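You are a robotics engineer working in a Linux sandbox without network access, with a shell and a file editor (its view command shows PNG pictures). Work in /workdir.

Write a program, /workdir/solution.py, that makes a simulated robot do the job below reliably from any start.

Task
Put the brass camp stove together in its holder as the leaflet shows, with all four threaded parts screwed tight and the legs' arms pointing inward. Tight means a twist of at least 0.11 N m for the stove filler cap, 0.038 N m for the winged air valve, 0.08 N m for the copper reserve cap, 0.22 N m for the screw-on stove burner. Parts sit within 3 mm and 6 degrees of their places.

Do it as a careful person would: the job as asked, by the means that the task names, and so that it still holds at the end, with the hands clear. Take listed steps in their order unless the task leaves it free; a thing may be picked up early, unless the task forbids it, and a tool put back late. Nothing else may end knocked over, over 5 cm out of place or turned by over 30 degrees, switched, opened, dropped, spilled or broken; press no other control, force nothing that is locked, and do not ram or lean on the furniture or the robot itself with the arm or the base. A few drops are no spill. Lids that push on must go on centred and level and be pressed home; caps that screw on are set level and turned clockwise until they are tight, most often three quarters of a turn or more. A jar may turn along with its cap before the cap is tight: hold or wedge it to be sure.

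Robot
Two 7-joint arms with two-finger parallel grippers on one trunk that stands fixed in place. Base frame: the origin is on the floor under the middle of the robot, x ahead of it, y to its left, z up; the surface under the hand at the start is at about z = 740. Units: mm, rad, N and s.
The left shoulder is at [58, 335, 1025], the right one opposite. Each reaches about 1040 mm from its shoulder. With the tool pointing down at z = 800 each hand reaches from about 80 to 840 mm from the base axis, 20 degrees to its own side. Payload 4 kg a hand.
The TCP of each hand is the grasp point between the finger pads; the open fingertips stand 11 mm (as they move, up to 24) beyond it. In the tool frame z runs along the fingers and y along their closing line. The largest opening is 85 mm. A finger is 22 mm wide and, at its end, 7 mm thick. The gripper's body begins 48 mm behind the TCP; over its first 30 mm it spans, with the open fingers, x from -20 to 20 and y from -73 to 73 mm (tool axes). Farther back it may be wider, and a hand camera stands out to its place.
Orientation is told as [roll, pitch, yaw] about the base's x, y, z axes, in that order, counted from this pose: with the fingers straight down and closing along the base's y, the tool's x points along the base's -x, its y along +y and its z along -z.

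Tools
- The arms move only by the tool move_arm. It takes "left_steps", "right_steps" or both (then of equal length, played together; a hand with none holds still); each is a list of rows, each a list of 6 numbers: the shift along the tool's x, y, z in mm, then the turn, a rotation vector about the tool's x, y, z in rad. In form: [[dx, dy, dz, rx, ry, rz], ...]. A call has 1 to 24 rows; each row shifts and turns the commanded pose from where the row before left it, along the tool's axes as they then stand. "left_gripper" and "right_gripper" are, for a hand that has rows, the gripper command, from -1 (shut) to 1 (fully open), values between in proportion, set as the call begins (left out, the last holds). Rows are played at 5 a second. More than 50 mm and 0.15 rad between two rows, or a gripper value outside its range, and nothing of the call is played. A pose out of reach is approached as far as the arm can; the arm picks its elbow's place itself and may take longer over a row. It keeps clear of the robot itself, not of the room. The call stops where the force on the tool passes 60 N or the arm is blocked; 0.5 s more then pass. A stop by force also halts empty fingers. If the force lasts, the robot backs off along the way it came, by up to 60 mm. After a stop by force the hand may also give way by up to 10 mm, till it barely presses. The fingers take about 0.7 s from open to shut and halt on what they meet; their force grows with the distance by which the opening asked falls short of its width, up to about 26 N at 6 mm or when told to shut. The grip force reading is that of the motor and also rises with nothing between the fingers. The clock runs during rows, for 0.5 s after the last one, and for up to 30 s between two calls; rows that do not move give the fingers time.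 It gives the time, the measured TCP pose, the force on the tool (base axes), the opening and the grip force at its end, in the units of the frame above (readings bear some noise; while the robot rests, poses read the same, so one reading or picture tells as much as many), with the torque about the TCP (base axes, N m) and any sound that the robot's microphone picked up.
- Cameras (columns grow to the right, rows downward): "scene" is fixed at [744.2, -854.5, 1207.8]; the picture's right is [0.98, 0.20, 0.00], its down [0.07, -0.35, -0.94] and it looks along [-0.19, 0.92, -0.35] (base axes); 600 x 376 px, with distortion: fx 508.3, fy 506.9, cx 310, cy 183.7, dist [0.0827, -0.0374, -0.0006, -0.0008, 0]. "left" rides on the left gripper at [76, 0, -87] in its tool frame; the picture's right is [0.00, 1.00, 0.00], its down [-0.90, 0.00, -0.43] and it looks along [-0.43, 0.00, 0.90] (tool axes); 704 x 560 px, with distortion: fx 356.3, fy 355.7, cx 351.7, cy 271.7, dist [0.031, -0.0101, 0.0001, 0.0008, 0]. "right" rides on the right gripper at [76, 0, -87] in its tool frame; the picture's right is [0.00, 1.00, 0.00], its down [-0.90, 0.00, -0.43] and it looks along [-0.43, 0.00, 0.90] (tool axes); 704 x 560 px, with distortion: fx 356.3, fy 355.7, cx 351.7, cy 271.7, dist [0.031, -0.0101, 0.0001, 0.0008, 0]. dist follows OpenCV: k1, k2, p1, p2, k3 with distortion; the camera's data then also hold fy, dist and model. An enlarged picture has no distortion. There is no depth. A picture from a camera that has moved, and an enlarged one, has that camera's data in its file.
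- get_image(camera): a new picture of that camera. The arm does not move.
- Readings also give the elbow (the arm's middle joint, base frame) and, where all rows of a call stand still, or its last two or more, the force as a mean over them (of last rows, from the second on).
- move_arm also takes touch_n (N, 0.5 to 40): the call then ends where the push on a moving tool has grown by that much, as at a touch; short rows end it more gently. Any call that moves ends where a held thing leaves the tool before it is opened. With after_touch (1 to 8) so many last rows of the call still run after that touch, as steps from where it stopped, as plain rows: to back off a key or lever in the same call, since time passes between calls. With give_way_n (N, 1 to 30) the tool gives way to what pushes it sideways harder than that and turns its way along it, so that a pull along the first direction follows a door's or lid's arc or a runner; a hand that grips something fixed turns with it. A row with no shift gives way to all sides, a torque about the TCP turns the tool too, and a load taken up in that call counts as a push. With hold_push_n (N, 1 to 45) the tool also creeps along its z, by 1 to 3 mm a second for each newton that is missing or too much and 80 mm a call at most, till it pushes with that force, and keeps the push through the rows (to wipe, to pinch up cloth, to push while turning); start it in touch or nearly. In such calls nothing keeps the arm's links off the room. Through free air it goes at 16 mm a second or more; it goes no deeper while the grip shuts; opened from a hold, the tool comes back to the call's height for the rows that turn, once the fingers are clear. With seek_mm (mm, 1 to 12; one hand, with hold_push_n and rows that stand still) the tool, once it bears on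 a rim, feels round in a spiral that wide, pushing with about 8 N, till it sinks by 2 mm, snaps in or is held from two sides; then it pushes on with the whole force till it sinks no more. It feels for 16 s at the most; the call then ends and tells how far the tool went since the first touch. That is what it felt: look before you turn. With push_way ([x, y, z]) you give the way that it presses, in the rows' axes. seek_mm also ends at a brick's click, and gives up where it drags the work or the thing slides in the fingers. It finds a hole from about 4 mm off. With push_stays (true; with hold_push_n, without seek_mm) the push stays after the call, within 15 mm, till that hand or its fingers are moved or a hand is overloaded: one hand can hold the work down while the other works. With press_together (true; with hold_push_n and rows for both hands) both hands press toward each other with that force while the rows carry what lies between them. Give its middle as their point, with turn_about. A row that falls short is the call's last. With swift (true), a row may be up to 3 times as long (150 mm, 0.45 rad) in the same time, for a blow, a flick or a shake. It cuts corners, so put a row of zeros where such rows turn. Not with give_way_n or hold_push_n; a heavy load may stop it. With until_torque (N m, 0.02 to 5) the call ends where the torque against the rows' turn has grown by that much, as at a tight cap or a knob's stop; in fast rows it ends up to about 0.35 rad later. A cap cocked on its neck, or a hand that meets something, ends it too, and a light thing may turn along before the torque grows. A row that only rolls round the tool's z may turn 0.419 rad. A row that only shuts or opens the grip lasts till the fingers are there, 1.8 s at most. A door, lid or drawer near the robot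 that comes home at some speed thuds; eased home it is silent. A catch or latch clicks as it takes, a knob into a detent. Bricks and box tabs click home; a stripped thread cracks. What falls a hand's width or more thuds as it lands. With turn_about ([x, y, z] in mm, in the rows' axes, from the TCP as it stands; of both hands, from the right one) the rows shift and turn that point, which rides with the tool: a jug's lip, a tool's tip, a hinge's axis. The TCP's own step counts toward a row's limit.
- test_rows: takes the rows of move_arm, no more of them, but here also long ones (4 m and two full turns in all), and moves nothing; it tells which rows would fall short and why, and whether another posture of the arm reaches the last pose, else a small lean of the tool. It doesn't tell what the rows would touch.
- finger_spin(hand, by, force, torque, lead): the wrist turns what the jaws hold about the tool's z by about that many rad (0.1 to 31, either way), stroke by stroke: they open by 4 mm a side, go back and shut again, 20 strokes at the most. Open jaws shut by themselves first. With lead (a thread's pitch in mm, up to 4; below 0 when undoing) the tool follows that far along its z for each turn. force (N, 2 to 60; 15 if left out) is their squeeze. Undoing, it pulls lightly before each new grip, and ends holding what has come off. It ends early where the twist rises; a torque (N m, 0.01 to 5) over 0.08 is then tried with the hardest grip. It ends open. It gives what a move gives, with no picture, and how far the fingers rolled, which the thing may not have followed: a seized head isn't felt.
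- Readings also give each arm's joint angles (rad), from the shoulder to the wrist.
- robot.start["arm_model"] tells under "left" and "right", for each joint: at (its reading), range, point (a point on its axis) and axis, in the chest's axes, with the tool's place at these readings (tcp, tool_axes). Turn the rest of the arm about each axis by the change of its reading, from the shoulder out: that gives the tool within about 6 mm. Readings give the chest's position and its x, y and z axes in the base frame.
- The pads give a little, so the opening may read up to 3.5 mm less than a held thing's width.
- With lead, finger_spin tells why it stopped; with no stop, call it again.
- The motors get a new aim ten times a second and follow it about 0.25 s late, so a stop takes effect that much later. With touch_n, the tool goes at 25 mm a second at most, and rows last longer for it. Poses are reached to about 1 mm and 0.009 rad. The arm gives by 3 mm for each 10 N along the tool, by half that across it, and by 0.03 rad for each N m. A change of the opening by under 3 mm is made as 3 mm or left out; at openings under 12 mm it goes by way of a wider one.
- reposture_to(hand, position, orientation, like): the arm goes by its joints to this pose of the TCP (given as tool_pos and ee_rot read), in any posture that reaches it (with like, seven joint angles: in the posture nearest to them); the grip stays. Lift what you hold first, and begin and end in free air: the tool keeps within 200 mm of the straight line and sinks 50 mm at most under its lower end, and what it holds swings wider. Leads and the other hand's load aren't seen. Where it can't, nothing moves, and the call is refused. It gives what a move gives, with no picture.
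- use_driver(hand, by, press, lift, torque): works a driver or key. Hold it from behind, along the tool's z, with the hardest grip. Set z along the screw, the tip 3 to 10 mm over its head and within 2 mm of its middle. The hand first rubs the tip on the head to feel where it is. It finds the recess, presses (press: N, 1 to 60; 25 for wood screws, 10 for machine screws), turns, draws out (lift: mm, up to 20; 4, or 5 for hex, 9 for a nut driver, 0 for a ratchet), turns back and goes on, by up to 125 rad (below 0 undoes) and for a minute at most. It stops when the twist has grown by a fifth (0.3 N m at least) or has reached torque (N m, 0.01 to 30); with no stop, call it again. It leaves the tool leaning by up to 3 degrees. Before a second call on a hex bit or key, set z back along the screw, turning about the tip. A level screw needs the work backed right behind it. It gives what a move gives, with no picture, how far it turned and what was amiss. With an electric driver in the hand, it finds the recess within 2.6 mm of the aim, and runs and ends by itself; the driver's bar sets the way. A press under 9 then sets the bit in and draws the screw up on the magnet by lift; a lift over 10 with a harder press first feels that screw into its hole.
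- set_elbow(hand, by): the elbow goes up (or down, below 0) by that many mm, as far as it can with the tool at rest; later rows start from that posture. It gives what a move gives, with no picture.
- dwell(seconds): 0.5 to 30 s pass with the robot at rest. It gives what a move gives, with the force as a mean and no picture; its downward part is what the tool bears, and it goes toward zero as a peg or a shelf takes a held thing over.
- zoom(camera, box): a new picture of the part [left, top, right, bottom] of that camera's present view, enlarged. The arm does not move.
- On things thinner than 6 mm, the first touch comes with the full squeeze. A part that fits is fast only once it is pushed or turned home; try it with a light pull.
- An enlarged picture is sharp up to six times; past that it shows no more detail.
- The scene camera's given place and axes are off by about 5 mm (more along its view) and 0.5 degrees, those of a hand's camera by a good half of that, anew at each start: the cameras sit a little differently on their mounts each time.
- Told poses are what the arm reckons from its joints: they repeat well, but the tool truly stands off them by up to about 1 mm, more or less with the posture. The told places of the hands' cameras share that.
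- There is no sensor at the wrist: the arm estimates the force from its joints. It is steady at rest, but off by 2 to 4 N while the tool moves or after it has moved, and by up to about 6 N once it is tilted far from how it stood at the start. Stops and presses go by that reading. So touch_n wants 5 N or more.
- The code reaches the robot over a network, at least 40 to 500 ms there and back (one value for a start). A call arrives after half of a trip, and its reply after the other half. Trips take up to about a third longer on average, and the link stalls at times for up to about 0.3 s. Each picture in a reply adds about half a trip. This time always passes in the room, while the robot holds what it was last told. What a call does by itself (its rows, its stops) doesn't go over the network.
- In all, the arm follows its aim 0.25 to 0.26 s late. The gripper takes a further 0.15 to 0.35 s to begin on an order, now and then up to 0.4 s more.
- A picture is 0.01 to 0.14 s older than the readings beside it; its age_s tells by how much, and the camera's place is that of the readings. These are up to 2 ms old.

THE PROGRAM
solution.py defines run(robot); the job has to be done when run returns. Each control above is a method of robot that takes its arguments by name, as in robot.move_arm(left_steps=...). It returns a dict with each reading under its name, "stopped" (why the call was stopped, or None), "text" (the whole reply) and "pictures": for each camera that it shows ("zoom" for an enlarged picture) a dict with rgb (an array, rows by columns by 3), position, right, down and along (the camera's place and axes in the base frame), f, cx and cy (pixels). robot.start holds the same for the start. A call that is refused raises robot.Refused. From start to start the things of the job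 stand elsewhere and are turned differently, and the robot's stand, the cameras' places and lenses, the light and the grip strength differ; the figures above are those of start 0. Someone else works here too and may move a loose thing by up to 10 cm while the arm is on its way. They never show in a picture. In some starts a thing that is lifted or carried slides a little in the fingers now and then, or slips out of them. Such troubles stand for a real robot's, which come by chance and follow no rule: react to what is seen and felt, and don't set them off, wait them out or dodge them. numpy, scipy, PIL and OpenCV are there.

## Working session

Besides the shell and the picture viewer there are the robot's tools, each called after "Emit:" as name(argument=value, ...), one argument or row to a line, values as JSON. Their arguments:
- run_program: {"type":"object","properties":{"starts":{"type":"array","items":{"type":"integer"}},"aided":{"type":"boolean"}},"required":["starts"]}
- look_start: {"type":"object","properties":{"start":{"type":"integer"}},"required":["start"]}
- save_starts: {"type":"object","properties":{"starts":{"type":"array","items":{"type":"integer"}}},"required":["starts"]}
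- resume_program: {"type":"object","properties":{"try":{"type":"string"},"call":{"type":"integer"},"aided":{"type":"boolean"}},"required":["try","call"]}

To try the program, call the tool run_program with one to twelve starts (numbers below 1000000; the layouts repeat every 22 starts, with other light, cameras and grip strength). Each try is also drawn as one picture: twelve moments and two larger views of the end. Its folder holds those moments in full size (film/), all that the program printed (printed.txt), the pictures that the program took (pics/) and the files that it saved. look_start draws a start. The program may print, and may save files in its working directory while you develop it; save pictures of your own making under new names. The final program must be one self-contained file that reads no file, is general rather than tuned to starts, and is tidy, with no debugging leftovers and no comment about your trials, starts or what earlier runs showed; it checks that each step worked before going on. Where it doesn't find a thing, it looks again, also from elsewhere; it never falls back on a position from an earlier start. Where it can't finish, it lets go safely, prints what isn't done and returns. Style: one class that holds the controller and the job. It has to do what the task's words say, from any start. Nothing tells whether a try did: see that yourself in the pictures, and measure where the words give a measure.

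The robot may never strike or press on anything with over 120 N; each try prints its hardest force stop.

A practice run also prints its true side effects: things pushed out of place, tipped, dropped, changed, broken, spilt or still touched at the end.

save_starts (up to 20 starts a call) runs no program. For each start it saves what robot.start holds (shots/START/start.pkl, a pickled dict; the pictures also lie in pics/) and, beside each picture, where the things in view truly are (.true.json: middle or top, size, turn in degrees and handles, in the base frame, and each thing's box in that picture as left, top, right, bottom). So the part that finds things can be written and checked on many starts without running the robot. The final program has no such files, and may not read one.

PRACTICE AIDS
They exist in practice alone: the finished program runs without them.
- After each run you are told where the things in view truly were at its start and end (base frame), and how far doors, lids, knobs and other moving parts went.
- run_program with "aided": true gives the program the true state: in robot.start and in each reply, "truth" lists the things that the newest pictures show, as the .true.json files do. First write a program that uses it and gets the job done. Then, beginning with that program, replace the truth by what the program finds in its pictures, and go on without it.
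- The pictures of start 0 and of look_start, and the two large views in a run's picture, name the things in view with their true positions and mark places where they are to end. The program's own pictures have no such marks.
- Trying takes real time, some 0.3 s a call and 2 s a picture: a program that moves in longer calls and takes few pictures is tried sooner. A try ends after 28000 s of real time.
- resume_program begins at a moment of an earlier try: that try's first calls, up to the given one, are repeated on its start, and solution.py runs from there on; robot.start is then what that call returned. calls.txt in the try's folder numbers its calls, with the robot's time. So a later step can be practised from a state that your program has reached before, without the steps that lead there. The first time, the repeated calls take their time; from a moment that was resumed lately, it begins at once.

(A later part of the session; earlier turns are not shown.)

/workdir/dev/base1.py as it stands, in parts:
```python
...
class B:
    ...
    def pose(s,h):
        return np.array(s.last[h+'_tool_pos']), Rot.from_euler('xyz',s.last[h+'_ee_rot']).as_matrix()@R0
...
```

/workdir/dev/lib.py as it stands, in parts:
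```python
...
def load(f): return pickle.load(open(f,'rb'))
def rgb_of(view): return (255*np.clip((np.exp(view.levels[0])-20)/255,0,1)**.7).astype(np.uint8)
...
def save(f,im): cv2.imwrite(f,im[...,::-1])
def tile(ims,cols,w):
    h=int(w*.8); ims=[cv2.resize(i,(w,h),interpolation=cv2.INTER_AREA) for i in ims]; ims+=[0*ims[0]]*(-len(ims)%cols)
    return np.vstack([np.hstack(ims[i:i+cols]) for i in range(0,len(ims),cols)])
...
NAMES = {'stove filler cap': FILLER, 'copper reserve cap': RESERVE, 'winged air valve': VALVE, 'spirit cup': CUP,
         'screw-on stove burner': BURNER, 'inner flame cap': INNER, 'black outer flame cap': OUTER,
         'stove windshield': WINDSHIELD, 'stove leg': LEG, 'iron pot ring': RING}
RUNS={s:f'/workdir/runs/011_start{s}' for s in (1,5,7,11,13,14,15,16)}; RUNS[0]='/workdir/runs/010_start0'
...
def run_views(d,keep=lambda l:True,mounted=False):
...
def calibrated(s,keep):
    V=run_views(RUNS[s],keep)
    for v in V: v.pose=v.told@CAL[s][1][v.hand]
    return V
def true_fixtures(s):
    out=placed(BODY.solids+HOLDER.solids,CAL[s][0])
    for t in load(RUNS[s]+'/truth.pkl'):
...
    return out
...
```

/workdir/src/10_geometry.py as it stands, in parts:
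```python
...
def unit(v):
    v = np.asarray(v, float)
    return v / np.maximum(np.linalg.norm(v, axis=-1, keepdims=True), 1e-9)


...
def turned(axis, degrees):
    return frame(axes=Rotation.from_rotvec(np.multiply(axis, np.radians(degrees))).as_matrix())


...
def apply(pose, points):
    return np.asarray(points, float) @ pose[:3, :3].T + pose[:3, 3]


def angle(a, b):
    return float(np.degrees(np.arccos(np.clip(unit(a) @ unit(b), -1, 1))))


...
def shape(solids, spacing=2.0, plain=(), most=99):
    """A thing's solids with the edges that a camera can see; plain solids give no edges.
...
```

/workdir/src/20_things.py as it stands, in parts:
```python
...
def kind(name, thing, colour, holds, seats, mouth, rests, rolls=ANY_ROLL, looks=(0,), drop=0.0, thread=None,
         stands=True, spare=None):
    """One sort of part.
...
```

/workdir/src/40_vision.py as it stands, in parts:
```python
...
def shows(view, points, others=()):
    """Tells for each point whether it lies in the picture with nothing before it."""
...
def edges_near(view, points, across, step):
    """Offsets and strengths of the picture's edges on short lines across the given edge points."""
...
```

```bash
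cd /workdir; sed -n 301,600p src/50_job.py; cat dev/wrap.py build.sh dev/resume.py
```

```text
        """Measures how the held part sits between the fingers."""
        part, tool = self.held, self.tool()
        found = held_fit(part.kind, tool, part.in_hand, views, self.obstacles())
        if found.share > .25:
            part.in_hand = np.linalg.inv(tool) @ found.pose
        return found

    # ------------------------------------------------------------ handling

    def plan(self, part, detour, grudges):
        solids = self.obstacles(part)
        spots = free_spots(part.kind, self.body, self.marks, solids)
        starts = {hand: (self.tool(), grudges[hand]) if hand == self.hand
                  else (attitude(0, 0, part.pose[:3, 3] + Z * 100), grudges[hand] + 8) for hand in SIDES}
        move = plan_move(part.kind, grounded(part.kind, part.pose, self.fixtures), self.body @ part.seat, spots,
                         solids, starts, detour)
        if move is None:
            raise RuntimeError("there is no way to take hold of it")
        return move

    def reach_for(self, part, tool, opening):
        """Brings the open fingers round a part, after a last look at it, and gives the corrected tool pose."""
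        kind = part.kind
        self.grip(min(opening, self.opening()))
        self.travel(tool @ BACK)
        self.grip(opening)
        view = self.look(apply(part.pose, kind.shape.middle), kind.size + 14)
        found = fit(kind.shape, part.pose, [view], (2, 2, .6, .3, .3, 2 * (len(kind.rolls) < 7 or part.pose[2, 2] < .9)),
                    (1.2, .8, .5, .3, .25), self.obstacles(part))
        if found.share < .25 or gap_between(found.pose, part.pose) > 4:
            raise RuntimeError("it is no longer where it was")
        tool, part.pose = found.pose @ np.linalg.inv(part.pose) @ tool, found.pose
        self.play([tool @ frame((0, 0, -30))], 10)
        self.play([tool], 4, touch_n=7)
        if gap_between(self.tool(), tool) > 3:
            self.play([tool @ BACK], 15)
            raise RuntimeError("the fingers met something on the way to it")
        self.settle(tool)
        return tool

    def pick(self, part, move):
        """Takes hold of a part and lifts it."""
        self.use(move.hand)
        part.pose = grounded(part.kind, part.pose, self.fixtures)
        tool = self.reach_for(part, move.tool, move.width + 2 * move.gap)
        tips = apply(tool, lattice((-11, 11), (-move.width / 2, move.width / 2), [fingertip(move.width)]))
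        if move.width < 30 and (tips - ground(self.fixtures, tips))[:, 2].min() < 2 and part.pose[2, 2] < .9:
            if self.play([shifted(tool, -Z * 5)], .7, touch_n=5):
                self.play([shifted(self.tool(), Z * 1.2)])
        self.grip(0)
        if not -4 < self.opening() - move.width < 2:
            self.let_go(move.width + 2 * move.gap)
            raise RuntimeError("the fingers did not close on it as they should")
        part.in_hand = squeezed(np.linalg.inv(move.end) @ move.place, np.linalg.inv(self.tool()) @ part.pose)
        part.width, self.held, self.taken_at = move.width, part, self.tool()
        self.play([shifted(self.tool(), Z * 32)], 10)

    def let_go(self, opening):
        """Opens the fingers and draws them back."""
        if self.held:
            self.held.pose, self.held = self.tool() @ self.held.in_hand, None
        self.grip(opening)
        self.taken_at = None
        self.play([self.tool() @ BACK], 15)

    def holding(self, move, place):
        """The tool pose that brings the held part to a place, turned about its axis as the move had it."""
        tool = place @ np.linalg.inv(self.held.in_hand)
        if self.held.kind.thread or len(self.held.kind.rolls) > 2 or not move.goal.final:
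            rolls = range(0, 360, 3) if self.held.kind.thread and move.goal.final else self.held.kind.rolls
            tools = [place @ turned(Z, roll) @ np.linalg.inv(self.held.in_hand) for roll in rolls]
            tool = min(tools, key=lambda each: np.linalg.norm(turn_between(each, move.end)))
        return tool

    def checked(self, tool, least=-.7):
        """The tool pose, if the hand has room there."""
        if clearance(self.hand, tool[None], hand_balls(self.opening()), self.obstacles())[0] < least:
            raise RuntimeError("the hand has no room the way it holds it")
        return tool

    def set_down(self, tool, opening):
        """Lowers what the fingers hold until it rests, about at this tool pose, and lets go."""
        self.travel(shifted(tool, Z * 25))
        if not self.play([shifted(tool, Z * 5)], 10, touch_n=7):
            self.play([shifted(tool, -Z * 4)], .8, touch_n=5)
        self.let_go(opening)

    def put_aside(self, move):
        """Sets the held part down on the table, for a better grasp."""
        kind = self.held.kind
        self.travel(shifted(self.holding(move, move.place), Z * 25))
        self.refit_held([self.look(apply(self.tool() @ self.held.in_hand, kind.shape.middle), kind.size + 18)])
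        self.set_down(self.checked(self.holding(move, move.place)), move.width + 2 * move.gap)

    def put_on(self, move):
        """Sets the held part on its seat; where it catches on the rim, it feels round for the way in."""
        part, kind = self.held, self.held.kind
        on_body = np.linalg.inv(self.body) @ move.place
        for seek in (3, 4, 6):
            self.travel(shifted(self.holding(move, self.body @ on_body), Z * move.goal.rise))
            pose = self.tool() @ part.in_hand
            views = [self.look((2 * apply(pose, kind.shape.middle) + self.body[:3, 3] + Z * 66) / 3, 75),
                     self.side_view(pose, kind)]
            self.refit_held(views)
            self.refit_body(views)
            tool = self.checked(self.holding(move, self.body @ on_body))
            above = shifted(tool, Z * (kind.mouth + 3 - on_body[2, 3]))
            if not self.play([above], 10, touch_n=7):
                self.settle(above)
                self.play([shifted(tool, -Z * 3)], 2 if move.goal.rise < 40 else 4, touch_n=5)
            if self.tool()[2, 3] - tool[2, 3] > 2.2:
                self.rows(np.zeros((3, 6)), hold_push_n=8, seek_mm=seek, push_way=(-self.tool()[2, :3]).tolist())
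                x, y, z = (self.tool() - tool)[:3, 3]
                tool = shifted(tool, np.array([x, y, 0]) / max(np.hypot(x, y), 1))
                self.play([shifted(tool, Z * (z + .5))], 2)
                self.play([shifted(tool, -Z * 3)], 2, touch_n=5)
            if self.tool()[2, 3] - tool[2, 3] < 3:
                return self.let_go(move.width + 2 * move.gap)
            self.play([shifted(self.tool(), Z * (above[2, 3] + 5 - self.tool()[2, 3]))], 4)
        raise RuntimeError("it does not go onto its seat")

    def straighten(self, part):
        """Pinches the arm of a leg that stands in its socket, which turns it inward, and presses the leg home."""
        self.use(self.handiest(part.pose[:3, 3]))
        seat = self.body @ part.seat
        above = max(self.misfit(part)[1], 0)
        middle = apply(seat, (19, 0, 115 + above + fingertip(5)))
        tools = np.array([attitude(heading(seat[:3, 0]) + way, 0, middle) for way in (0, 180)])
        tool = tools[np.argmin(effort(self.hand, tools, self.tool()) + 99 * (posture(self.hand, tools).slack < .03))]
        self.grip(28)
        self.travel(tool @ BACK)
        self.play([tool], 5, touch_n=7)
        self.settle(tool)
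        self.grip(0)
        self.play([shifted(tool, -Z * (above + 1))], 1.5, touch_n=5)
        self.let_go(24)

    def wrist_twist(self):
        return self.reply[self.hand + "_joint angles"][6] * SIDES[self.hand]

    def twist(self, by, lead=0.0, pace=.25, **options):
        """Rolls the tool clockwise about its own axis; tells how far it got."""
        count, start = int(np.ceil(abs(by) / pace)), heading(self.tool()[:3, 0])
        self.rows([(0, 0, lead * by / count, 0, 0, by / count)] * count, **options)
        rolled = np.radians(start - heading(self.tool()[:3, 0]))
        return (rolled + .5) % (2 * np.pi) - .5

    def regrip(self, centre, opening, turn, period):
        """Opens, winds the wrist back by turn and as many periods as it can, and shuts again with a light push."""
        self.grip(opening)
        turn -= period * np.floor((self.wrist_twist() + turn + 2.4) / period)
        goal = attitude(heading(-self.tool()[:3, 0]) - np.degrees(turn), 0, centre)
        if abs(turn) > .2:
            self.twist(turn, pace=.4)
        self.play([goal], 5)
        self.grip(0)

    def feels_tight(self, steps, winged):
        """Turns on by small steps and tells whether the twist at the wrist shows a tight thread."""
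        twists = []
        for _ in range(steps):
            self.twist(.035 if winged else .07, pace=.04)
            twists.append(self.reply[self.hand + "_moment"][2])
            if winged and twists[-1] > .34:
                return True
        return not winged and max(twists) > .18

    def screw(self, part):
        """Turns a part that sits on its thread clockwise and tells whether it got tight.

        The pads slip on a round cap well above the twist asked for. The valve is run down by the ends of
        its wing, where they slip too, and is then tightened by the wing's faces.
        """
        kind, width, winged = part.kind, part.kind.holds[0].width, part.kind is VALVE
        self.use(self.handiest(part.pose[:3, 3]))
        part.pose = frame(part.pose[:3, 3]) @ turned(Z, heading(part.pose[:3, 0]))
        above, lead = max(self.misfit(part)[1], 0), kind.thread.pitch / (2 * np.pi)
        centre = twisting_centre(self.hand, kind, part.pose, above, self.obstacles(part))
        yaws = heading(part.pose[:3, 1]) + np.array([0, 180]) if winged else ANY_ROLL
        tools = np.array([attitude(yaw, 0, centre) for yaw in yaws])
        arm = posture(self.hand, tools)
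        tool = tools[np.argmin(abs(arm.wrist_angles[:, 2] + 1.3) + effort(self.hand, tools, self.tool()) / 4)]
        centre = self.reach_for(part, tool, width + 10)[:3, 3]
        self.grip(0)
        self.rows([(0, 0, 1, 0, 0, 0)])
        rolled, surely_free, doubt = 0, (above + (-1 if winged else .5)) / lead, 1 if winged else 2
        while doubt and rolled < above / lead + 16:
            here = centre - Z * min(rolled * lead + .7, above + .3)
            if self.wrist_twist() > 1.7:
                self.regrip(here, width + 10, 0, np.pi if winged else .1)
            stroke = min(2.4 - self.wrist_twist(), 1.25 if winged else 4.8)
            if rolled < surely_free:
                rolled += max(self.twist(min(stroke, max(surely_free - rolled, .5)), lead), .3)
            else:
                rolled += max(self.twist(stroke, lead, until_torque=.24), .3)
            flipped = self.opening() < width - 4
            if flipped and not winged:
                break
            if self.reply["stopped"] or flipped:
                if winged:
                    self.regrip(here, width + 10, 0 if flipped else 1.15, np.pi)
                doubt -= self.feels_tight(4 if not winged else 42 if flipped else 20, winged)
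                if winged and doubt:
                    self.regrip(here, width + 10, np.pi / 2, np.pi)
        part.pose = frame(part.pose[:3, 3] - Z * above) @ turned(Z, heading(self.tool()[:3, 0]))
        self.let_go(width + 10)
        return not doubt

    def misfit(self, part):
        """How far a part is from its seat: sideways and upward (mm), tilted and turned (degrees)."""
        off = np.linalg.inv(self.body @ part.seat) @ part.pose
        period = 360 / len(part.kind.rolls) if part.kind in (LEG, RING) else 1e-6
        return (np.linalg.norm(apply(off, part.kind.shape.middle)[:2]), off[2, 3], angle(off[:3, 2], Z),
                abs((heading(off[:3, 0]) + period / 2) % period - period / 2))

    def seated(self, part):
        aside, above, tilt, turn = self.misfit(part)
        return aside < 2.6 and abs(above) < 2.5 and tilt < 5 and turn < 4.5

    def recover(self):
        """After a setback: sets down what is still between the fingers and draws the hand clear."""
        if self.taken_at is not None and self.opening() > 2:
            try:
                self.set_down(self.taken_at, self.opening() + 10)
            except RuntimeError:
                if self.opening() > 2:
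                    self.play([shifted(self.tool(), -Z * (self.tool()[2, 3] - TABLE))], 5, touch_n=5)
        if self.held or self.opening() < 2 or self.reply[self.hand + "_grasp_force"] > 8:
            self.let_go(self.opening() + 12)
        self.taken_at = None

    def mount(self, part):
        """Brings one part onto its seat and tightens it, with a look at it after every move."""
        kind, stood, screwed, grudges = part.kind, 0, 0, dict.fromkeys(SIDES, 0)
        for _ in range(14):
            try:
                self.locate(part)
                aside, above, tilt, _ = self.misfit(part)
                if (screwed > 1 and above < 1.3) if kind.thread else self.seated(part):
                    part.done = True
                    return
                if screwed > 4:
                    break
                if kind.thread and (screwed or aside < 2.8 and above < kind.thread.run + 2.5 and tilt < 6):
                    screwed += 1 + self.screw(part)
                elif kind is LEG and aside < 6 and above < 18 and tilt < 8:
                    self.straighten(part)
                else:
                    move = self.plan(part, 18 * (1 + 2 * stood), grudges)
                    self.pick(part, move)
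                    stood += not move.goal.final and move.place[2, 2] > .9
                    (self.put_on if move.goal.final else self.put_aside)(move)
            except RuntimeError as setback:
                print(f"Setback with the {kind.name}: {setback}.")
                grudges[self.hand] += 6
                self.recover()
        raise LookupError(f"the {kind.name} could not be brought onto its seat")

    def review(self):
        """Looks over the finished stove and notes any outer part that has left its seat."""
        self.use(self.handiest(self.body[:3, 3]))
        points = apply(self.body, lattice((-50, 50), (-50, 50), [175]))
        views = list(self.look_round(points, 125, (150, 210), 2)) + [self.side_view(self.parts[-1].pose, RING)]
        self.refit_body(views)
        for part in self.parts:
            if part.kind in (WINDSHIELD, LEG, RING):
                found = fit(part.kind.shape, part.pose, views, (2, 2, 2, 2, 2, 3), (1.5, 1, .6, .4), self.obstacles(part))
                part.pose = found.pose
                part.done = found.share > .2 and self.seated(part)

    def withdraw(self):
        """Lets go of everything and parks both arms."""
        try:
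            self.recover()
            for hand in SIDES:
                self.use(hand)
        except RuntimeError as setback:
            print(f"The arms could not be parked: {setback}.")

    def run(self):
        try:
            self.survey()
            for part in self.parts:
                self.mount(part)
            self.review()
        except (LookupError, RuntimeError) as trouble:
            print(f"Stopped: {trouble}.")
        self.withdraw()
        missing = [part.kind.name for part in self.parts if not part.done]
        print("Not done: " + ", ".join(missing) + "." if missing else "The stove is put together.")


def run(robot):
    StoveJob(robot).run()


# ================= development only
import re, pickle, time, traceback, base64, zlib
np.set_printoptions(precision=1, suppress=True, linewidth=200)
LOG = []; STATES = {}; RESUME = None; VERBOSE = False
NAMES = {'stove filler cap': FILLER, 'copper reserve cap': RESERVE, 'winged air valve': VALVE, 'spirit cup': CUP,
         'screw-on stove burner': BURNER, 'inner flame cap': INNER, 'black outer flame cap': OUTER,
         'stove windshield': WINDSHIELD, 'stove leg': LEG, 'iron pot ring': RING}
CALLS = [0]; TAG = ['']; T0 = time.time()
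def wrap(name, before=None, after=None):
    old = getattr(StoveJob, name)
    def new(self, *a, **k):
        s = before(self, *a, **k) if before else None
        out = old(self, *a, **k)
        if after: after(self, out, s, *a, **k)
        return out
    setattr(StoveJob, name, new)
def rv(a, b): return np.degrees(turn_between(a, b))
def say(self, *a): print(f"{CALLS[0]:4d} {self.reply['t']:5.0f}", *a, flush=True)
def _count(self, *a, **k): CALLS[0] += 1
def _called(self, out, s, control, **a):
    h = self.hand; opts = {k: v for k, v in a.items() if not k.endswith('steps') and k not in ('box', 'camera', 'push_way')}
    extra = [l for l in self.reply['text'].split('\n') if any(w in l for w in ('sound', 'felt', 'rolled', 'went', 'crack', 'thud', 'heard'))]
    if out or extra or VERBOSE or 'hold_push_n' in a or 'until_torque' in a or a.get('touch_n') == 5:
        say(self, '  ', *[f'{k[:5]}={v}' for k, v in opts.items()], self.tool()[:3, 3], 'F', np.array(self.reply[h + '_wrist_force']), 'Mz', self.reply[h + '_moment'][2], 'gap', self.opening(), re.sub(r'stopped in row (\d+) \(\w+ hand\): (.{0,24}).*', r'r\1 \2', out or ''), *[x[-40:] for x in extra])
wrap('call', _count, _called)
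def _snapped(self, v, s, cam, box):
    LOG.append(dict(tag=TAG[0], call=CALLS[0], camera=cam, hand=self.hand, tool=self.tool(), opening=self.opening(), mount=self.mounts[cam], offset=self.offsets[cam], white=self.whites[cam], body=self.body,
                    held=self.held and (self.held.kind.name, self.held.in_hand), parts=[p.pose for p in self.parts], truth=self.reply.get('truth')))
wrap('snap', None, _snapped)
def state(self):
    return dict(hand=self.hand, mounts=dict(self.mounts), offsets=dict(self.offsets), whites=dict(self.whites), body=self.body, fixtures=[vars(s) for s in self.fixtures], marks=self.marks, taken_at=self.taken_at,
                lenses={h: dict(f=l.f, centre=l.centre, size=l.size, told=l.told) for h, l in self.lenses.items()},
                held=[i for i, p in enumerate(self.parts) if p is self.held], parts=[{k: v for k, v in vars(p).items() if k != 'kind'} for p in self.parts])
def _locate(self, part):
    STATES[CALLS[0]] = state(self); TAG[0] = part.kind.name; flush()
    say(self, '==', part.kind.name, f'real {time.time() - T0:.0f}')
wrap('locate', _locate)
def _inspected(self, f, s, part, pose):
    old = part.pose; part.pose = f.pose; m = np.array(self.misfit(part)); part.pose = old
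    say(self, ' found' if f.score > .4 else ' WEAK', self.hand[0], f.pose[:3, 3], f'tilt {angle(f.pose[:3, 2], Z):.1f}', *(['misfit', m] if m[0] < 15 else [f'moved {gap_between(pose, f.pose):.0f}']), LASTFIT)
wrap('inspect', None, _inspected)
LASTFIT = []
_closest = closest_fit
def closest_fit(kind, pose, views, others):
    f = _closest(kind, pose, views, others); LASTFIT[:] = [len(views), *(round(float(x), 2) for x in (f.score, f.share, f.tint))]; return f
_hunt = hunt
def hunt(kind, *a):
    F = _hunt(kind, *a); print('hunt', kind.name, [(apply(f.pose, kind.shape.middle).round().astype(int).tolist(), round(float(f.promise), 2)) for f in F[:2]]); return F
_large = find_large
def find_large(thing, colour, *a):
    F = _large(thing, colour, *a); print('large', colour, F[0].pose[:2, 3], f'{heading(F[0].pose[:3, 0]):.0f} {F[0].score:.2f}'); return F
wrap('calibrate', lambda self, h: TAG.__setitem__(0, 'cal'), lambda self, b, s, h: say(self, 'cal', h, b[:3, 3], self.mounts[h][:3, 3], rv(np.eye(4), self.mounts[h]), self.whites[h]))
wrap('calibrate_scene', None, lambda self, o, s: say(self, 'cal scene', self.mounts['scene'][:3, 3], rv(np.eye(4), self.mounts['scene'])))
wrap('straighten', lambda self, p: say(self, ' STRAIGHTEN'))
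wrap('recover', lambda self: say(self, ' RECOVER', self.opening(), self.reply[self.hand + '_grasp_force']))
wrap('review', lambda self: TAG.__setitem__(0, 'review'), lambda self, o, s: say(self, 'review', [np.array(self.misfit(p)) for p in self.parts[7:]]))
def _planned(self, p, s, *a):
    G = np.linalg.inv(p.place) @ p.end
    say(self, f" plan {p.hand[0]} {'seat' if p.goal.final else p.place[:3, 3]} cost {p.cost:.0f} w {p.width:.0f} gap {p.gap} lean {angle(-p.tool[:3, 2], Z):.0f}/{angle(-p.end[:3, 2], Z):.0f} tip {apply(G, [0, 0, fingertip(p.width)])} {time.time() - s:.0f}s")
wrap('plan', lambda *a: time.time(), _planned)
wrap('reach_for', lambda self, part, *a: part.pose, lambda self, t, s, part, *a: say(self, ' reach: part moved', (part.pose - s)[:3, 3], 'err', (self.tool() - t)[:3, 3]))
wrap('pick', None, lambda self, o, s, part, m: say(self, ' picked', self.opening()))
wrap('refit_held', lambda self, v: self.held.in_hand, lambda self, f, s, v: say(self, ' held', (self.held.in_hand - s)[:3, 3], np.degrees(Rotation.from_matrix(self.held.in_hand[:3, :3] @ s[:3, :3].T).as_rotvec()), f'{f.share:.2f} {f.count}'))
wrap('refit_body', lambda self, v: self.body, lambda self, f, s, v: say(self, ' body', (self.body - s)[:3, 3], f'{rv(s, self.body)[2]:.1f} {f.share:.2f} {f.count}'))
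wrap('let_go', lambda self, o: self.held and say(self, ' let go at', (np.linalg.inv(self.body) @ self.tool() @ self.held.in_hand)[:3, 3]))
MZ = []
wrap('twist', None, lambda self, o, s, *a, **k: MZ.append(self.reply[self.hand + '_moment'][2]))
wrap('feels_tight', lambda *a: MZ.clear(), lambda self, o, s, *a: say(self, ' tight?', o, MZ[-8:], len(MZ), self.opening()))
wrap('unwind', lambda self: say(self, 'UNWIND', self.reply['stopped'], self.reply[self.hand + '_joint angles']))
def flush():
    pickle.dump(LOG, open('log.pkl', 'wb')); pickle.dump(STATES, open('states.pkl', 'wb'))
def restore(robot):
    call, S = pickle.loads(zlib.decompress(base64.b64decode(RESUME))); CALLS[0] = call
    job = StoveJob.__new__(StoveJob); job.robot, job.reply, job.still, job.held = robot, dict(robot.start), False, None
    job.parts = [Record(kind=kind, seat=kind.seats[ORDER[:i].count(kind)]) for i, kind in enumerate(ORDER)]
    for k, v in S.items():
        if k not in ('parts', 'held', 'fixtures'): setattr(job, k, v)
    job.fixtures = [Record(**s) for s in S['fixtures']]; job.lenses = {h: Record(**l) for h, l in S['lenses'].items()}
    for p, d in zip(job.parts, S['parts']): vars(p).update({k: v for k, v in d.items() if k != 'seat'})
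    if 'FIX' in globals(): FIX(job)
    return job
TAG[0] = 'over'; UNTIL = 12; STOP_AT_SETBACK = 99
_mount = StoveJob.mount
def mount(self, part):
    if not part.done:
        if [p is part for p in self.parts].index(True) >= UNTIL: raise LookupError('UNTIL')
        _mount(self, part)
StoveJob.mount = mount
def run(robot):
    try:
        if RESUME and robot.start['t'] > 1: job = restore(robot); job.survey = lambda: None
        else: job = StoveJob(robot)
        job.run()
    except Exception:
        traceback.print_exc()
    flush(); print('calls', CALLS[0], 'real', round(time.time() - T0), 'sim', job.reply['t'])
#!/bin/sh
# build.sh [dev files...]
cd /workdir; cat src/[0-8]*.py "$@" > solution.py; python3 -m py_compile solution.py
"""resume.py RUN CALL [extra python]: writes dev/r.py with the state embedded."""
import sys,pickle,zlib,base64
S=pickle.load(open(f'/workdir/runs/{sys.argv[1]}/states.pkl','rb')); c=int(sys.argv[2])
open('/workdir/dev/r.py','w').write(f"RESUME = {base64.b64encode(zlib.compress(pickle.dumps((c,S[c])))).decode()!r}\n"+'\n'.join(sys.argv[3:])+'\n')
```

```bash
cd /workdir; cat dev/lib.py; ls runs/022_start1; ls runs/022_start1/pics | head -70 | tr '\n' ' '
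```

```text
import glob,pickle,json,sys,time
for _f in sorted(glob.glob('/workdir/src/[0-8]*.py')): exec(compile(open(_f).read(),_f,'exec'))
np.set_printoptions(precision=2,suppress=True,linewidth=170)
def load(f): return pickle.load(open(f,'rb'))
def rgb_of(view): return (255*np.clip((np.exp(view.levels[0])-20)/255,0,1)**.7).astype(np.uint8)
def draw(view,P,col=(0,255,255),im=None):
    if im is None: im=rgb_of(view).copy()
    for u,v in project(view,P):
        if abs(u)<3000 and abs(v)<3000: cv2.circle(im,(int(u*16),int(v*16)),12,col,-1,cv2.LINE_AA,4)
    return im
def save(f,im): cv2.imwrite(f,im[...,::-1])
def tile(ims,cols,w):
    h=int(w*.8); ims=[cv2.resize(i,(w,h),interpolation=cv2.INTER_AREA) for i in ims]; ims+=[0*ims[0]]*(-len(ims)%cols)
    return np.vstack([np.hstack(ims[i:i+cols]) for i in range(0,len(ims),cols)])
def truths(s):
    T=[]
    for c in ['scene','left','right']:
        for t in json.load(open(f'/workdir/shots/{s}/pics/000_{c}.true.json'))['things']:
            if not any(t['name']==u['name'] and t['centre']==u['centre'] for u in T): T.append(t)
    return T
NAMES = {'stove filler cap': FILLER, 'copper reserve cap': RESERVE, 'winged air valve': VALVE, 'spirit cup': CUP,
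         'screw-on stove burner': BURNER, 'inner flame cap': INNER, 'black outer flame cap': OUTER,
         'stove windshield': WINDSHIELD, 'stove leg': LEG, 'iron pot ring': RING}
RUNS={s:f'/workdir/runs/011_start{s}' for s in (1,5,7,11,13,14,15,16)}; RUNS[0]='/workdir/runs/010_start0'
def picture(f):
    j=json.load(open(f[:-4]+'.json')); j={k:(np.array(v) if isinstance(v,list) else v) for k,v in j.items()}
    j['rgb']=cv2.imread(f)[...,::-1].copy(); return j
def run_views(d,keep=lambda l:True,mounted=False):
    L=load(d+'/log.pkl'); F=sorted(glob.glob(d+'/pics/*_zoom.png'),key=lambda f:int(f.split('/')[-1].split('_')[0]))[-len(L):]; out=[]
    for i,(l,f) in enumerate(zip(L,F)):
        l['index']=i
        if keep(l):
            v=make_view(picture(f),placed(hand_solids(l['opening']),l['tool'])); v.camera=v.hand=l.get('camera',l['hand'])
            if mounted: v.pose=shifted(v.told,l['offset'])@l['mount']; v.white=l['white']
            v.tag=l['tag']; v.tool=l['tool']; v.log=l; out.append(v)
    return out
def start_views(d):
    return [make_view(picture(f'{d}/pics/000_{c}.png')) for c in ('scene','left','right')]
CAL=load('/workdir/dev/cal.pkl')
def calibrated(s,keep):
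    V=run_views(RUNS[s],keep)
    for v in V: v.pose=v.told@CAL[s][1][v.hand]
    return V
def true_fixtures(s):
    out=placed(BODY.solids+HOLDER.solids,CAL[s][0])
    for t in load(RUNS[s]+'/truth.pkl'):
        P=frame((*t['centre'][:2],TABLE))@turned(Z,t['yaw']); k={'stove leaflet':LEAFLET,'stove frame board':RACK,'stove burner board':BOARD}.get(t['name'])
        if k: out+=placed(k.solids+(BOARD_FITTINGS.solids if k is BOARD else RACK_FITTINGS.solids if k is RACK else []),P)
    return out
def whiten(V,body):
    ring=apply(body,[(r*np.cos(a),r*np.sin(a),-9) for r in (130,160,190) for a in np.arange(0,6.28,.1)])
    for h in set(v.hand for v in V):
        W=[v for v in V if v.hand==h]
        for v in W: v.white=np.zeros(3)
        w=greyest(np.vstack([colours(v,ring,2)[shows(v,ring,placed(BODY.solids[:1],body))] for v in W]))
        for v in W: v.white=w
calls.txt
film
film.png
log.pkl
pics
printed.txt
solution.py
states.pkl
000_left.json 000_left.png 000_right.json 000_right.png 000_scene.json 000_scene.png 005_zoom.json 005_zoom.png 008_zoom.json 008_zoom.png 009_zoom.json 009_zoom.png 013_zoom.json 013_zoom.png 014_zoom.json 014_zoom.png 017_zoom.json 017_zoom.png 019_zoom.json 019_zoom.png 024_zoom.json 024_zoom.png 027_zoom.json 027_zoom.png 028_zoom.json 028_zoom.png 032_zoom.json 032_zoom.png 033_zoom.json 033_zoom.png 037_zoom.json 037_zoom.png 038_zoom.json 038_zoom.png 042_zoom.json 042_zoom.png 046_zoom.json 046_zoom.png 050_zoom.json 050_zoom.png 054_zoom.json 054_zoom.png 059_zoom.json 059_zoom.png 063_zoom.json 063_zoom.png 067_zoom.json 067_zoom.png 071_zoom.json 071_zoom.png 072_zoom.json 072_zoom.png 078_zoom.json 078_zoom.png 082_zoom.json 082_zoom.png 085_zoom.json 085_zoom.png 089_zoom.json 089_zoom.png 097_zoom.json 097_zoom.png 1011_zoom.json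 1011_zoom.png 1012_zoom.json 1012_zoom.png 108_zoom.json 108_zoom.png 109_zoom.json 109_zoom.png # Notes (dev only)
```

```bash
cd /workdir; cat > /tmp/a1.py <<'E'
exec(open('/workdir/dev/lib.py').read())
V=run_views('/workdir/runs/022_start1',lambda l:l['tag']=='reserve cap' and l['call']<260,True)
print([(v.log['call'],v.camera) for v in V])
save('/tmp/a.png',tile([rgb_of(v) for v in V[:12]],4,440))
E
python3 /tmp/a1.py
```

```text
[(158, 'right'), (161, 'right'), (165, 'right'), (175, 'right'), (183, 'right'), (186, 'right'), (189, 'right'), (199, 'right'), (200, 'scene'), (212, 'right'), (213, 'scene'), (225, 'right'), (226, 'scene'), (243, 'right'), (246, 'right'), (250, 'right')]
```

View /tmp/a.png

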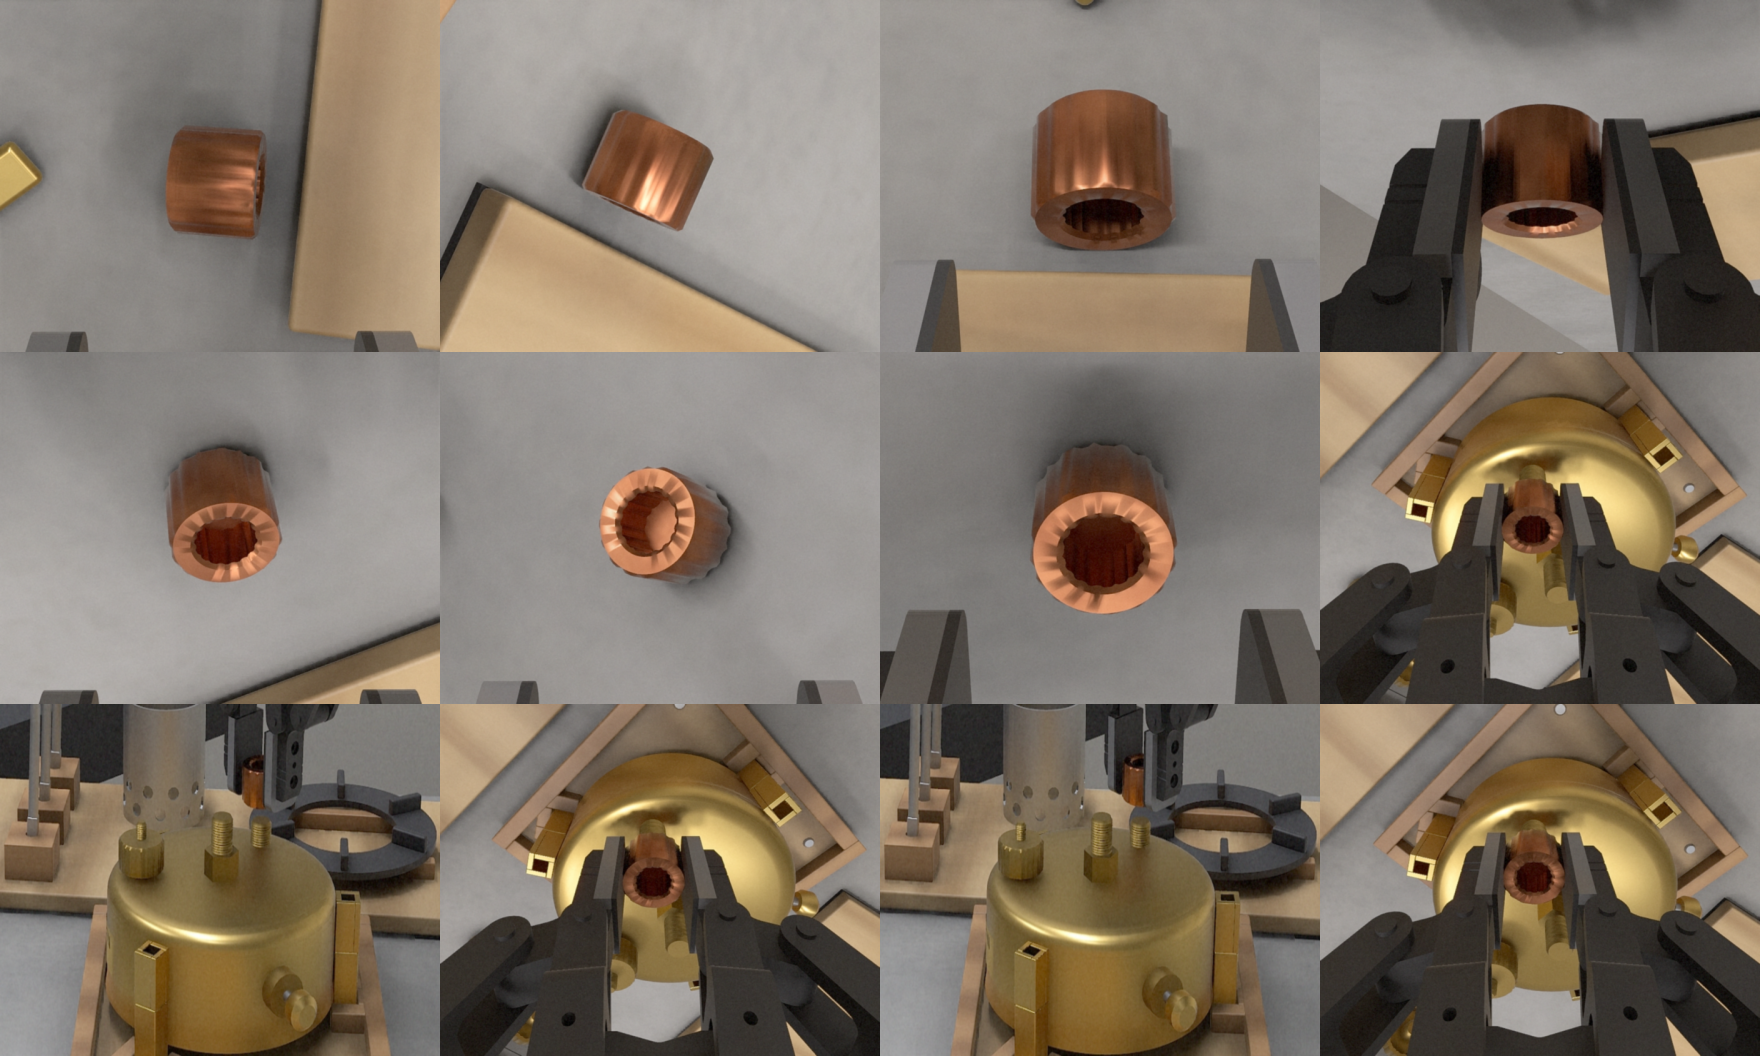

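```bash
cd /workdir; cat > /tmp/a2.py <<'E'
exec(open('/workdir/dev/lib.py').read())
P=load('/workdir/dev/poses.pkl'); print(type(P), list(P)[:12])
for s in RUNS:
    L=load(RUNS[s]+'/log.pkl'); from collections import Counter
    print(s,Counter(l['tag'] for l in L))
E
python3 /tmp/a2.py | cut -c1-600; cat /tmp/t7.py
```

```text
<class 'dict'> [(1, 'stove filler cap'), (5, 'stove filler cap'), (7, 'stove filler cap'), (11, 'stove filler cap'), (13, 'stove filler cap'), (14, 'stove filler cap'), (15, 'stove filler cap'), (16, 'stove filler cap'), (0, 'stove filler cap'), (1, 'copper reserve cap'), (5, 'copper reserve cap'), (7, 'copper reserve cap')]
1 Counter({'over': 12, 'cal': 8, 'iron pot ring': 3, 'stove windshield': 3, 'stove leg': 3, 'winged air valve': 3, 'copper reserve cap': 3, 'stove filler cap': 3, 'spirit cup': 3, 'screw-on stove burner': 3, 'inner flame cap': 3, 'black outer flame cap': 3})
5 Counter({'over': 12, 'cal': 8, 'spirit cup': 3, 'stove leg': 3, 'iron pot ring': 3, 'screw-on stove burner': 3, 'stove windshield': 3, 'black outer flame cap': 3, 'stove filler cap': 3, 'inner flame cap': 3, 'winged air valve': 3, 'copper reserve cap': 3})
7 Counter({'over': 12, 'cal': 8, 'iron pot ring': 3, 'stove windshield': 3, 'stove filler cap': 3, 'stove leg': 3, 'spirit cup': 3, 'black outer flame cap': 3, 'screw-on stove burner': 3, 'copper reserve cap': 3, 'inner flame cap': 3, 'winged air valve': 3})
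11 Counter({'over': 12, 'cal': 8, 'iron pot ring': 3, 'spirit cup': 3, 'stove leg': 3, 'stove windshield': 3, 'winged air valve': 3, 'copper reserve cap': 3, 'screw-on stove burner': 3, 'stove filler cap': 3, 'inner flame cap': 3, 'black outer flame cap': 3})
13 Counter({'over': 12, 'cal': 8, 'iron pot ring': 3, 'spirit cup': 3, 'stove leg': 3, 'stove windshield': 3, 'black outer flame cap': 3, 'stove filler cap': 3, 'screw-on stove burner': 3, 'copper reserve cap': 3, 'winged air valve': 3, 'inner flame cap': 3})
14 Counter({'over': 12, 'cal': 8, 'iron pot ring': 3, 'stove windshield': 3, 'inner flame cap': 3, 'stove leg': 3, 'black outer flame cap': 3, 'stove filler cap': 3, 'copper reserve cap': 3, 'winged air valve': 3, 'spirit cup': 3, 'screw-on stove burner': 3})
15 Counter({'over': 12, 'cal': 8, 'iron pot ring': 3, 'winged air valve': 3, 'stove leg': 3, 'copper reserve cap': 3, 'stove windshield': 3, 'stove filler cap': 3, 'spirit cup': 3, 'black outer flame cap': 3, 'inner flame cap': 3, 'screw-on stove burner': 3})
16 Counter({'over': 12, 'cal': 8, 'iron pot ring': 3, 'stove windshield': 3, 'winged air valve': 3, 'stove leg': 3, 'screw-on stove burner': 3, 'spirit cup': 3, 'copper reserve cap': 3, 'inner flame cap': 3, 'stove filler cap': 3, 'black outer flame cap': 3})
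0 Counter({'over': 12, 'cal': 8, 'iron pot ring': 3, 'stove windshield': 3, 'winged air valve': 3, 'stove leg': 3, 'inner flame cap': 3, 'copper reserve cap': 3, 'black outer flame cap': 3, 'spirit cup': 3, 'stove filler cap': 3, 'screw-on stove burner': 3})
exec(open('/workdir/dev/lib.py').read())
names=sys.argv[1:]; OUT={}
try: OUT=load('/workdir/dev/poses.pkl')
except: pass
for n,k in NAMES.items():
  if any(a in n for a in names):
    print(n); ims=[]
    for s in RUNS:
        V=calibrated(s,lambda l:l['tag']==n); O=true_fixtures(s)
        Ts=sorted([t for t in load(RUNS[s]+'/truth.pkl') if t['name']==n],key=lambda t:-t['centre'][1]); t=Ts[len(Ts)//2]; c=np.array(t['centre'])
        if k is LEG: c=c+turned(Z,t["yaw"])[:3,0]*14.5
        step=np.clip(340/k.size,5,22); t0=time.time()
        sh=lattice(spread(8,2),spread(8,2),spread(6,2)); c0=c+[3,-3,1]
        a=best_fit(k,[frame(c0)@T for T in lying(k,k.rests,step)],sh,V,2,O); t1=time.time()
        def show(a): return f"{apply(a.pose,k.shape.middle)-c} tilt {angle(a.pose[:3,2],Z):.0f} h {heading(a.pose[:3,2]):.0f} sh {a.share:.2f} su {a.surplus:.0f}"
        if k.size<50:
            b=best_fit(k,[frame(c0)@T for T in lying(k,[(x,r) for x in np.linspace(0,180,9) for r in (k.looks if 0<x<180 else [0])],22)],sh,V,2,O)
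        else: b=a
        print(f" {s:2d} T{t['tilt']:3d} |",show(a),'|',show(b) if b.surplus>a.surplus*1.03 or angle(a.pose[:3,2],b.pose[:3,2])>8 else '',f'{t1-t0:.1f} {time.time()-t1:.1f}')
        a=max(a,b,key=lambda f:f.surplus); OUT[s,n]=a.pose
        ims.append(draw(V[0],visible_outline(k.shape,a.pose,V[0],O)[0]))
    save(f'/tmp/o_{k.name.split()[0]}.png',tile(ims[:8],4,400))
pickle.dump(OUT,open('/workdir/dev/poses.pkl','wb'))
```

```bash
cd /workdir; cat > /tmp/a3.py <<'E'
exec(open('/workdir/dev/lib.py').read())
P=load('/workdir/dev/poses.pkl')
def rims(kind,pose,view,others,bore):
    out=np.array([turned(Z, at)[:3, 0] for at in range(0, 360, 10)]); R=[]
    for z,way in ((0,-1),(2*kind.shape.middle[2],1)):
        facing=way*pose[:3,2]@unit(view.pose[:3,3]-apply(pose,Z*z))
        if facing>.1:
            pts=apply(pose,out*bore+Z*z); seen=shows(view,pts+way*pose[:3,2],others)
            if seen.sum()<6: continue
            sight=unit(view.pose[:3,3]-pts); across=unit(np.cross(np.cross(out,Z)@pose[:3,:3].T,sight))
            o,s,step=edges_near(view,pts[seen],across[seen],.35)
            sh=(s*np.exp(-.5*(o/step/2)**2)).max(1)
            R.append(f"{'open' if way<0 else 'shut'} f{facing:.2f} {sh.mean():.2f}")
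    return R
ims=[]
for n,bore in (('copper reserve cap',6.8),('inner flame cap',6.6),('black outer flame cap',11.4),('spirit cup',22.5)):
    k=NAMES[n]; print(n)
    for s in RUNS:
        V=calibrated(s,lambda l:l['tag']==n); O=true_fixtures(s); p=P[s,n]
        print(' ',s,round(angle(p[:3,2],Z)),[rims(k,p,v,O,bore) for v in V])
        if n in ('inner flame cap','black outer flame cap') and s in (1,5,7,11,13,14): ims+=[rgb_of(v)[100:460,150:550] for v in V]
save('/tmp/a.png',tile(ims,6,300))
E
python3 /tmp/a3.py
```

```text
copper reserve cap
  1 89 [['shut f0.38 0.20'], ['open f0.39 0.84'], ['open f0.10 0.76']]
  5 1 [['shut f0.79 0.07'], ['shut f0.94 0.04'], ['shut f0.72 0.08']]
  7 5 [['shut f0.97 0.11'], ['shut f0.77 0.12'], ['shut f0.74 0.22']]
  11 4 [['shut f0.97 0.07'], ['shut f0.72 0.06'], ['shut f0.77 0.08']]
  13 2 [['shut f0.73 0.11'], ['shut f0.74 0.13'], ['shut f0.75 0.13']]
  14 88 [[], ['shut f0.56 0.82'], []]
  15 1 [['shut f1.00 0.06'], ['shut f0.77 0.07'], ['shut f0.90 0.07']]
  16 2 [['shut f0.93 0.12'], ['shut f0.86 0.12'], ['shut f0.81 0.14']]
  0 3 [['shut f0.94 0.07'], ['shut f0.72 0.11'], ['shut f0.94 0.06']]
inner flame cap
  1 1 [['shut f0.95 0.09'], ['shut f0.73 0.27'], ['shut f0.75 0.22']]
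  5 2 [['shut f0.80 0.15'], ['shut f0.79 0.18'], ['shut f0.74 0.10']]
  7 1 [['shut f0.95 0.14'], ['shut f0.72 0.24'], ['shut f0.92 0.06']]
  11 1 [['shut f0.73 0.22'], ['shut f0.95 0.03'], ['shut f0.95 0.04']]
  13 1 [['shut f0.92 0.22'], ['shut f0.75 0.24'], ['shut f0.73 0.23']]
  14 4 [['shut f0.75 0.17'], ['shut f0.86 0.12'], ['shut f0.80 0.27']]
  15 3 [['shut f0.93 0.17'], ['shut f0.73 0.14'], ['shut f0.73 0.16']]
  16 2 [['shut f0.95 0.18'], ['shut f0.78 0.18'], ['shut f0.80 0.25']]
  0 91 [[], ['open f0.55 0.97'], []]
black outer flame cap
  1 90 [[], ['open f0.43 0.98'], []]
  5 3 [['shut f0.96 0.06'], ['shut f0.77 0.11'], ['shut f0.78 0.07']]
  7 3 [['shut f0.84 0.16'], ['shut f0.84 0.17'], ['shut f0.94 0.13']]
  11 1 [['shut f0.86 0.04'], ['shut f0.79 0.07'], ['shut f0.71 0.15']]
  13 29 [['shut f0.98 0.19'], ['shut f0.55 0.21'], ['shut f0.79 0.19']]
  14 2 [['shut f0.96 0.03'], ['shut f0.77 0.03'], ['shut f0.73 0.05']]
  15 2 [['shut f0.92 0.03'], ['shut f0.77 0.07'], ['shut f0.99 0.08']]
  16 28 [['shut f0.66 0.19'], ['shut f0.72 0.14'], ['shut f0.80 0.12']]
  0 89 [['open f0.30 0.93'], ['open f0.12 0.97'], ['open f0.60 0.81']]
spirit cup
  1 1 [['shut f0.94 0.94'], ['shut f0.84 0.89'], ['shut f0.76 0.86']]
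  5 0 [['shut f0.80 0.75'], ['shut f0.94 0.95'], ['shut f0.94 0.92']]
  7 1 [['shut f0.80 0.94'], ['shut f0.90 0.93'], ['shut f0.68 0.65']]
  11 1 [['shut f0.94 0.92'], ['shut f0.75 0.86'], ['shut f0.75 0.91']]
  13 0 [['shut f0.75 0.94'], ['shut f0.90 0.79'], ['shut f0.84 0.87']]
  14 0 [['shut f0.74 0.92'], ['shut f0.82 0.91'], ['shut f0.80 0.89']]
  15 1 [['shut f1.00 0.95'], ['shut f0.74 0.71'], ['shut f0.70 0.92']]
  16 0 [['shut f0.74 0.91'], ['shut f0.80 0.87'], ['shut f0.87 0.70']]
  0 1 [['shut f1.00 0.96'], ['shut f0.73 0.88'], ['shut f0.75 0.90']]
```

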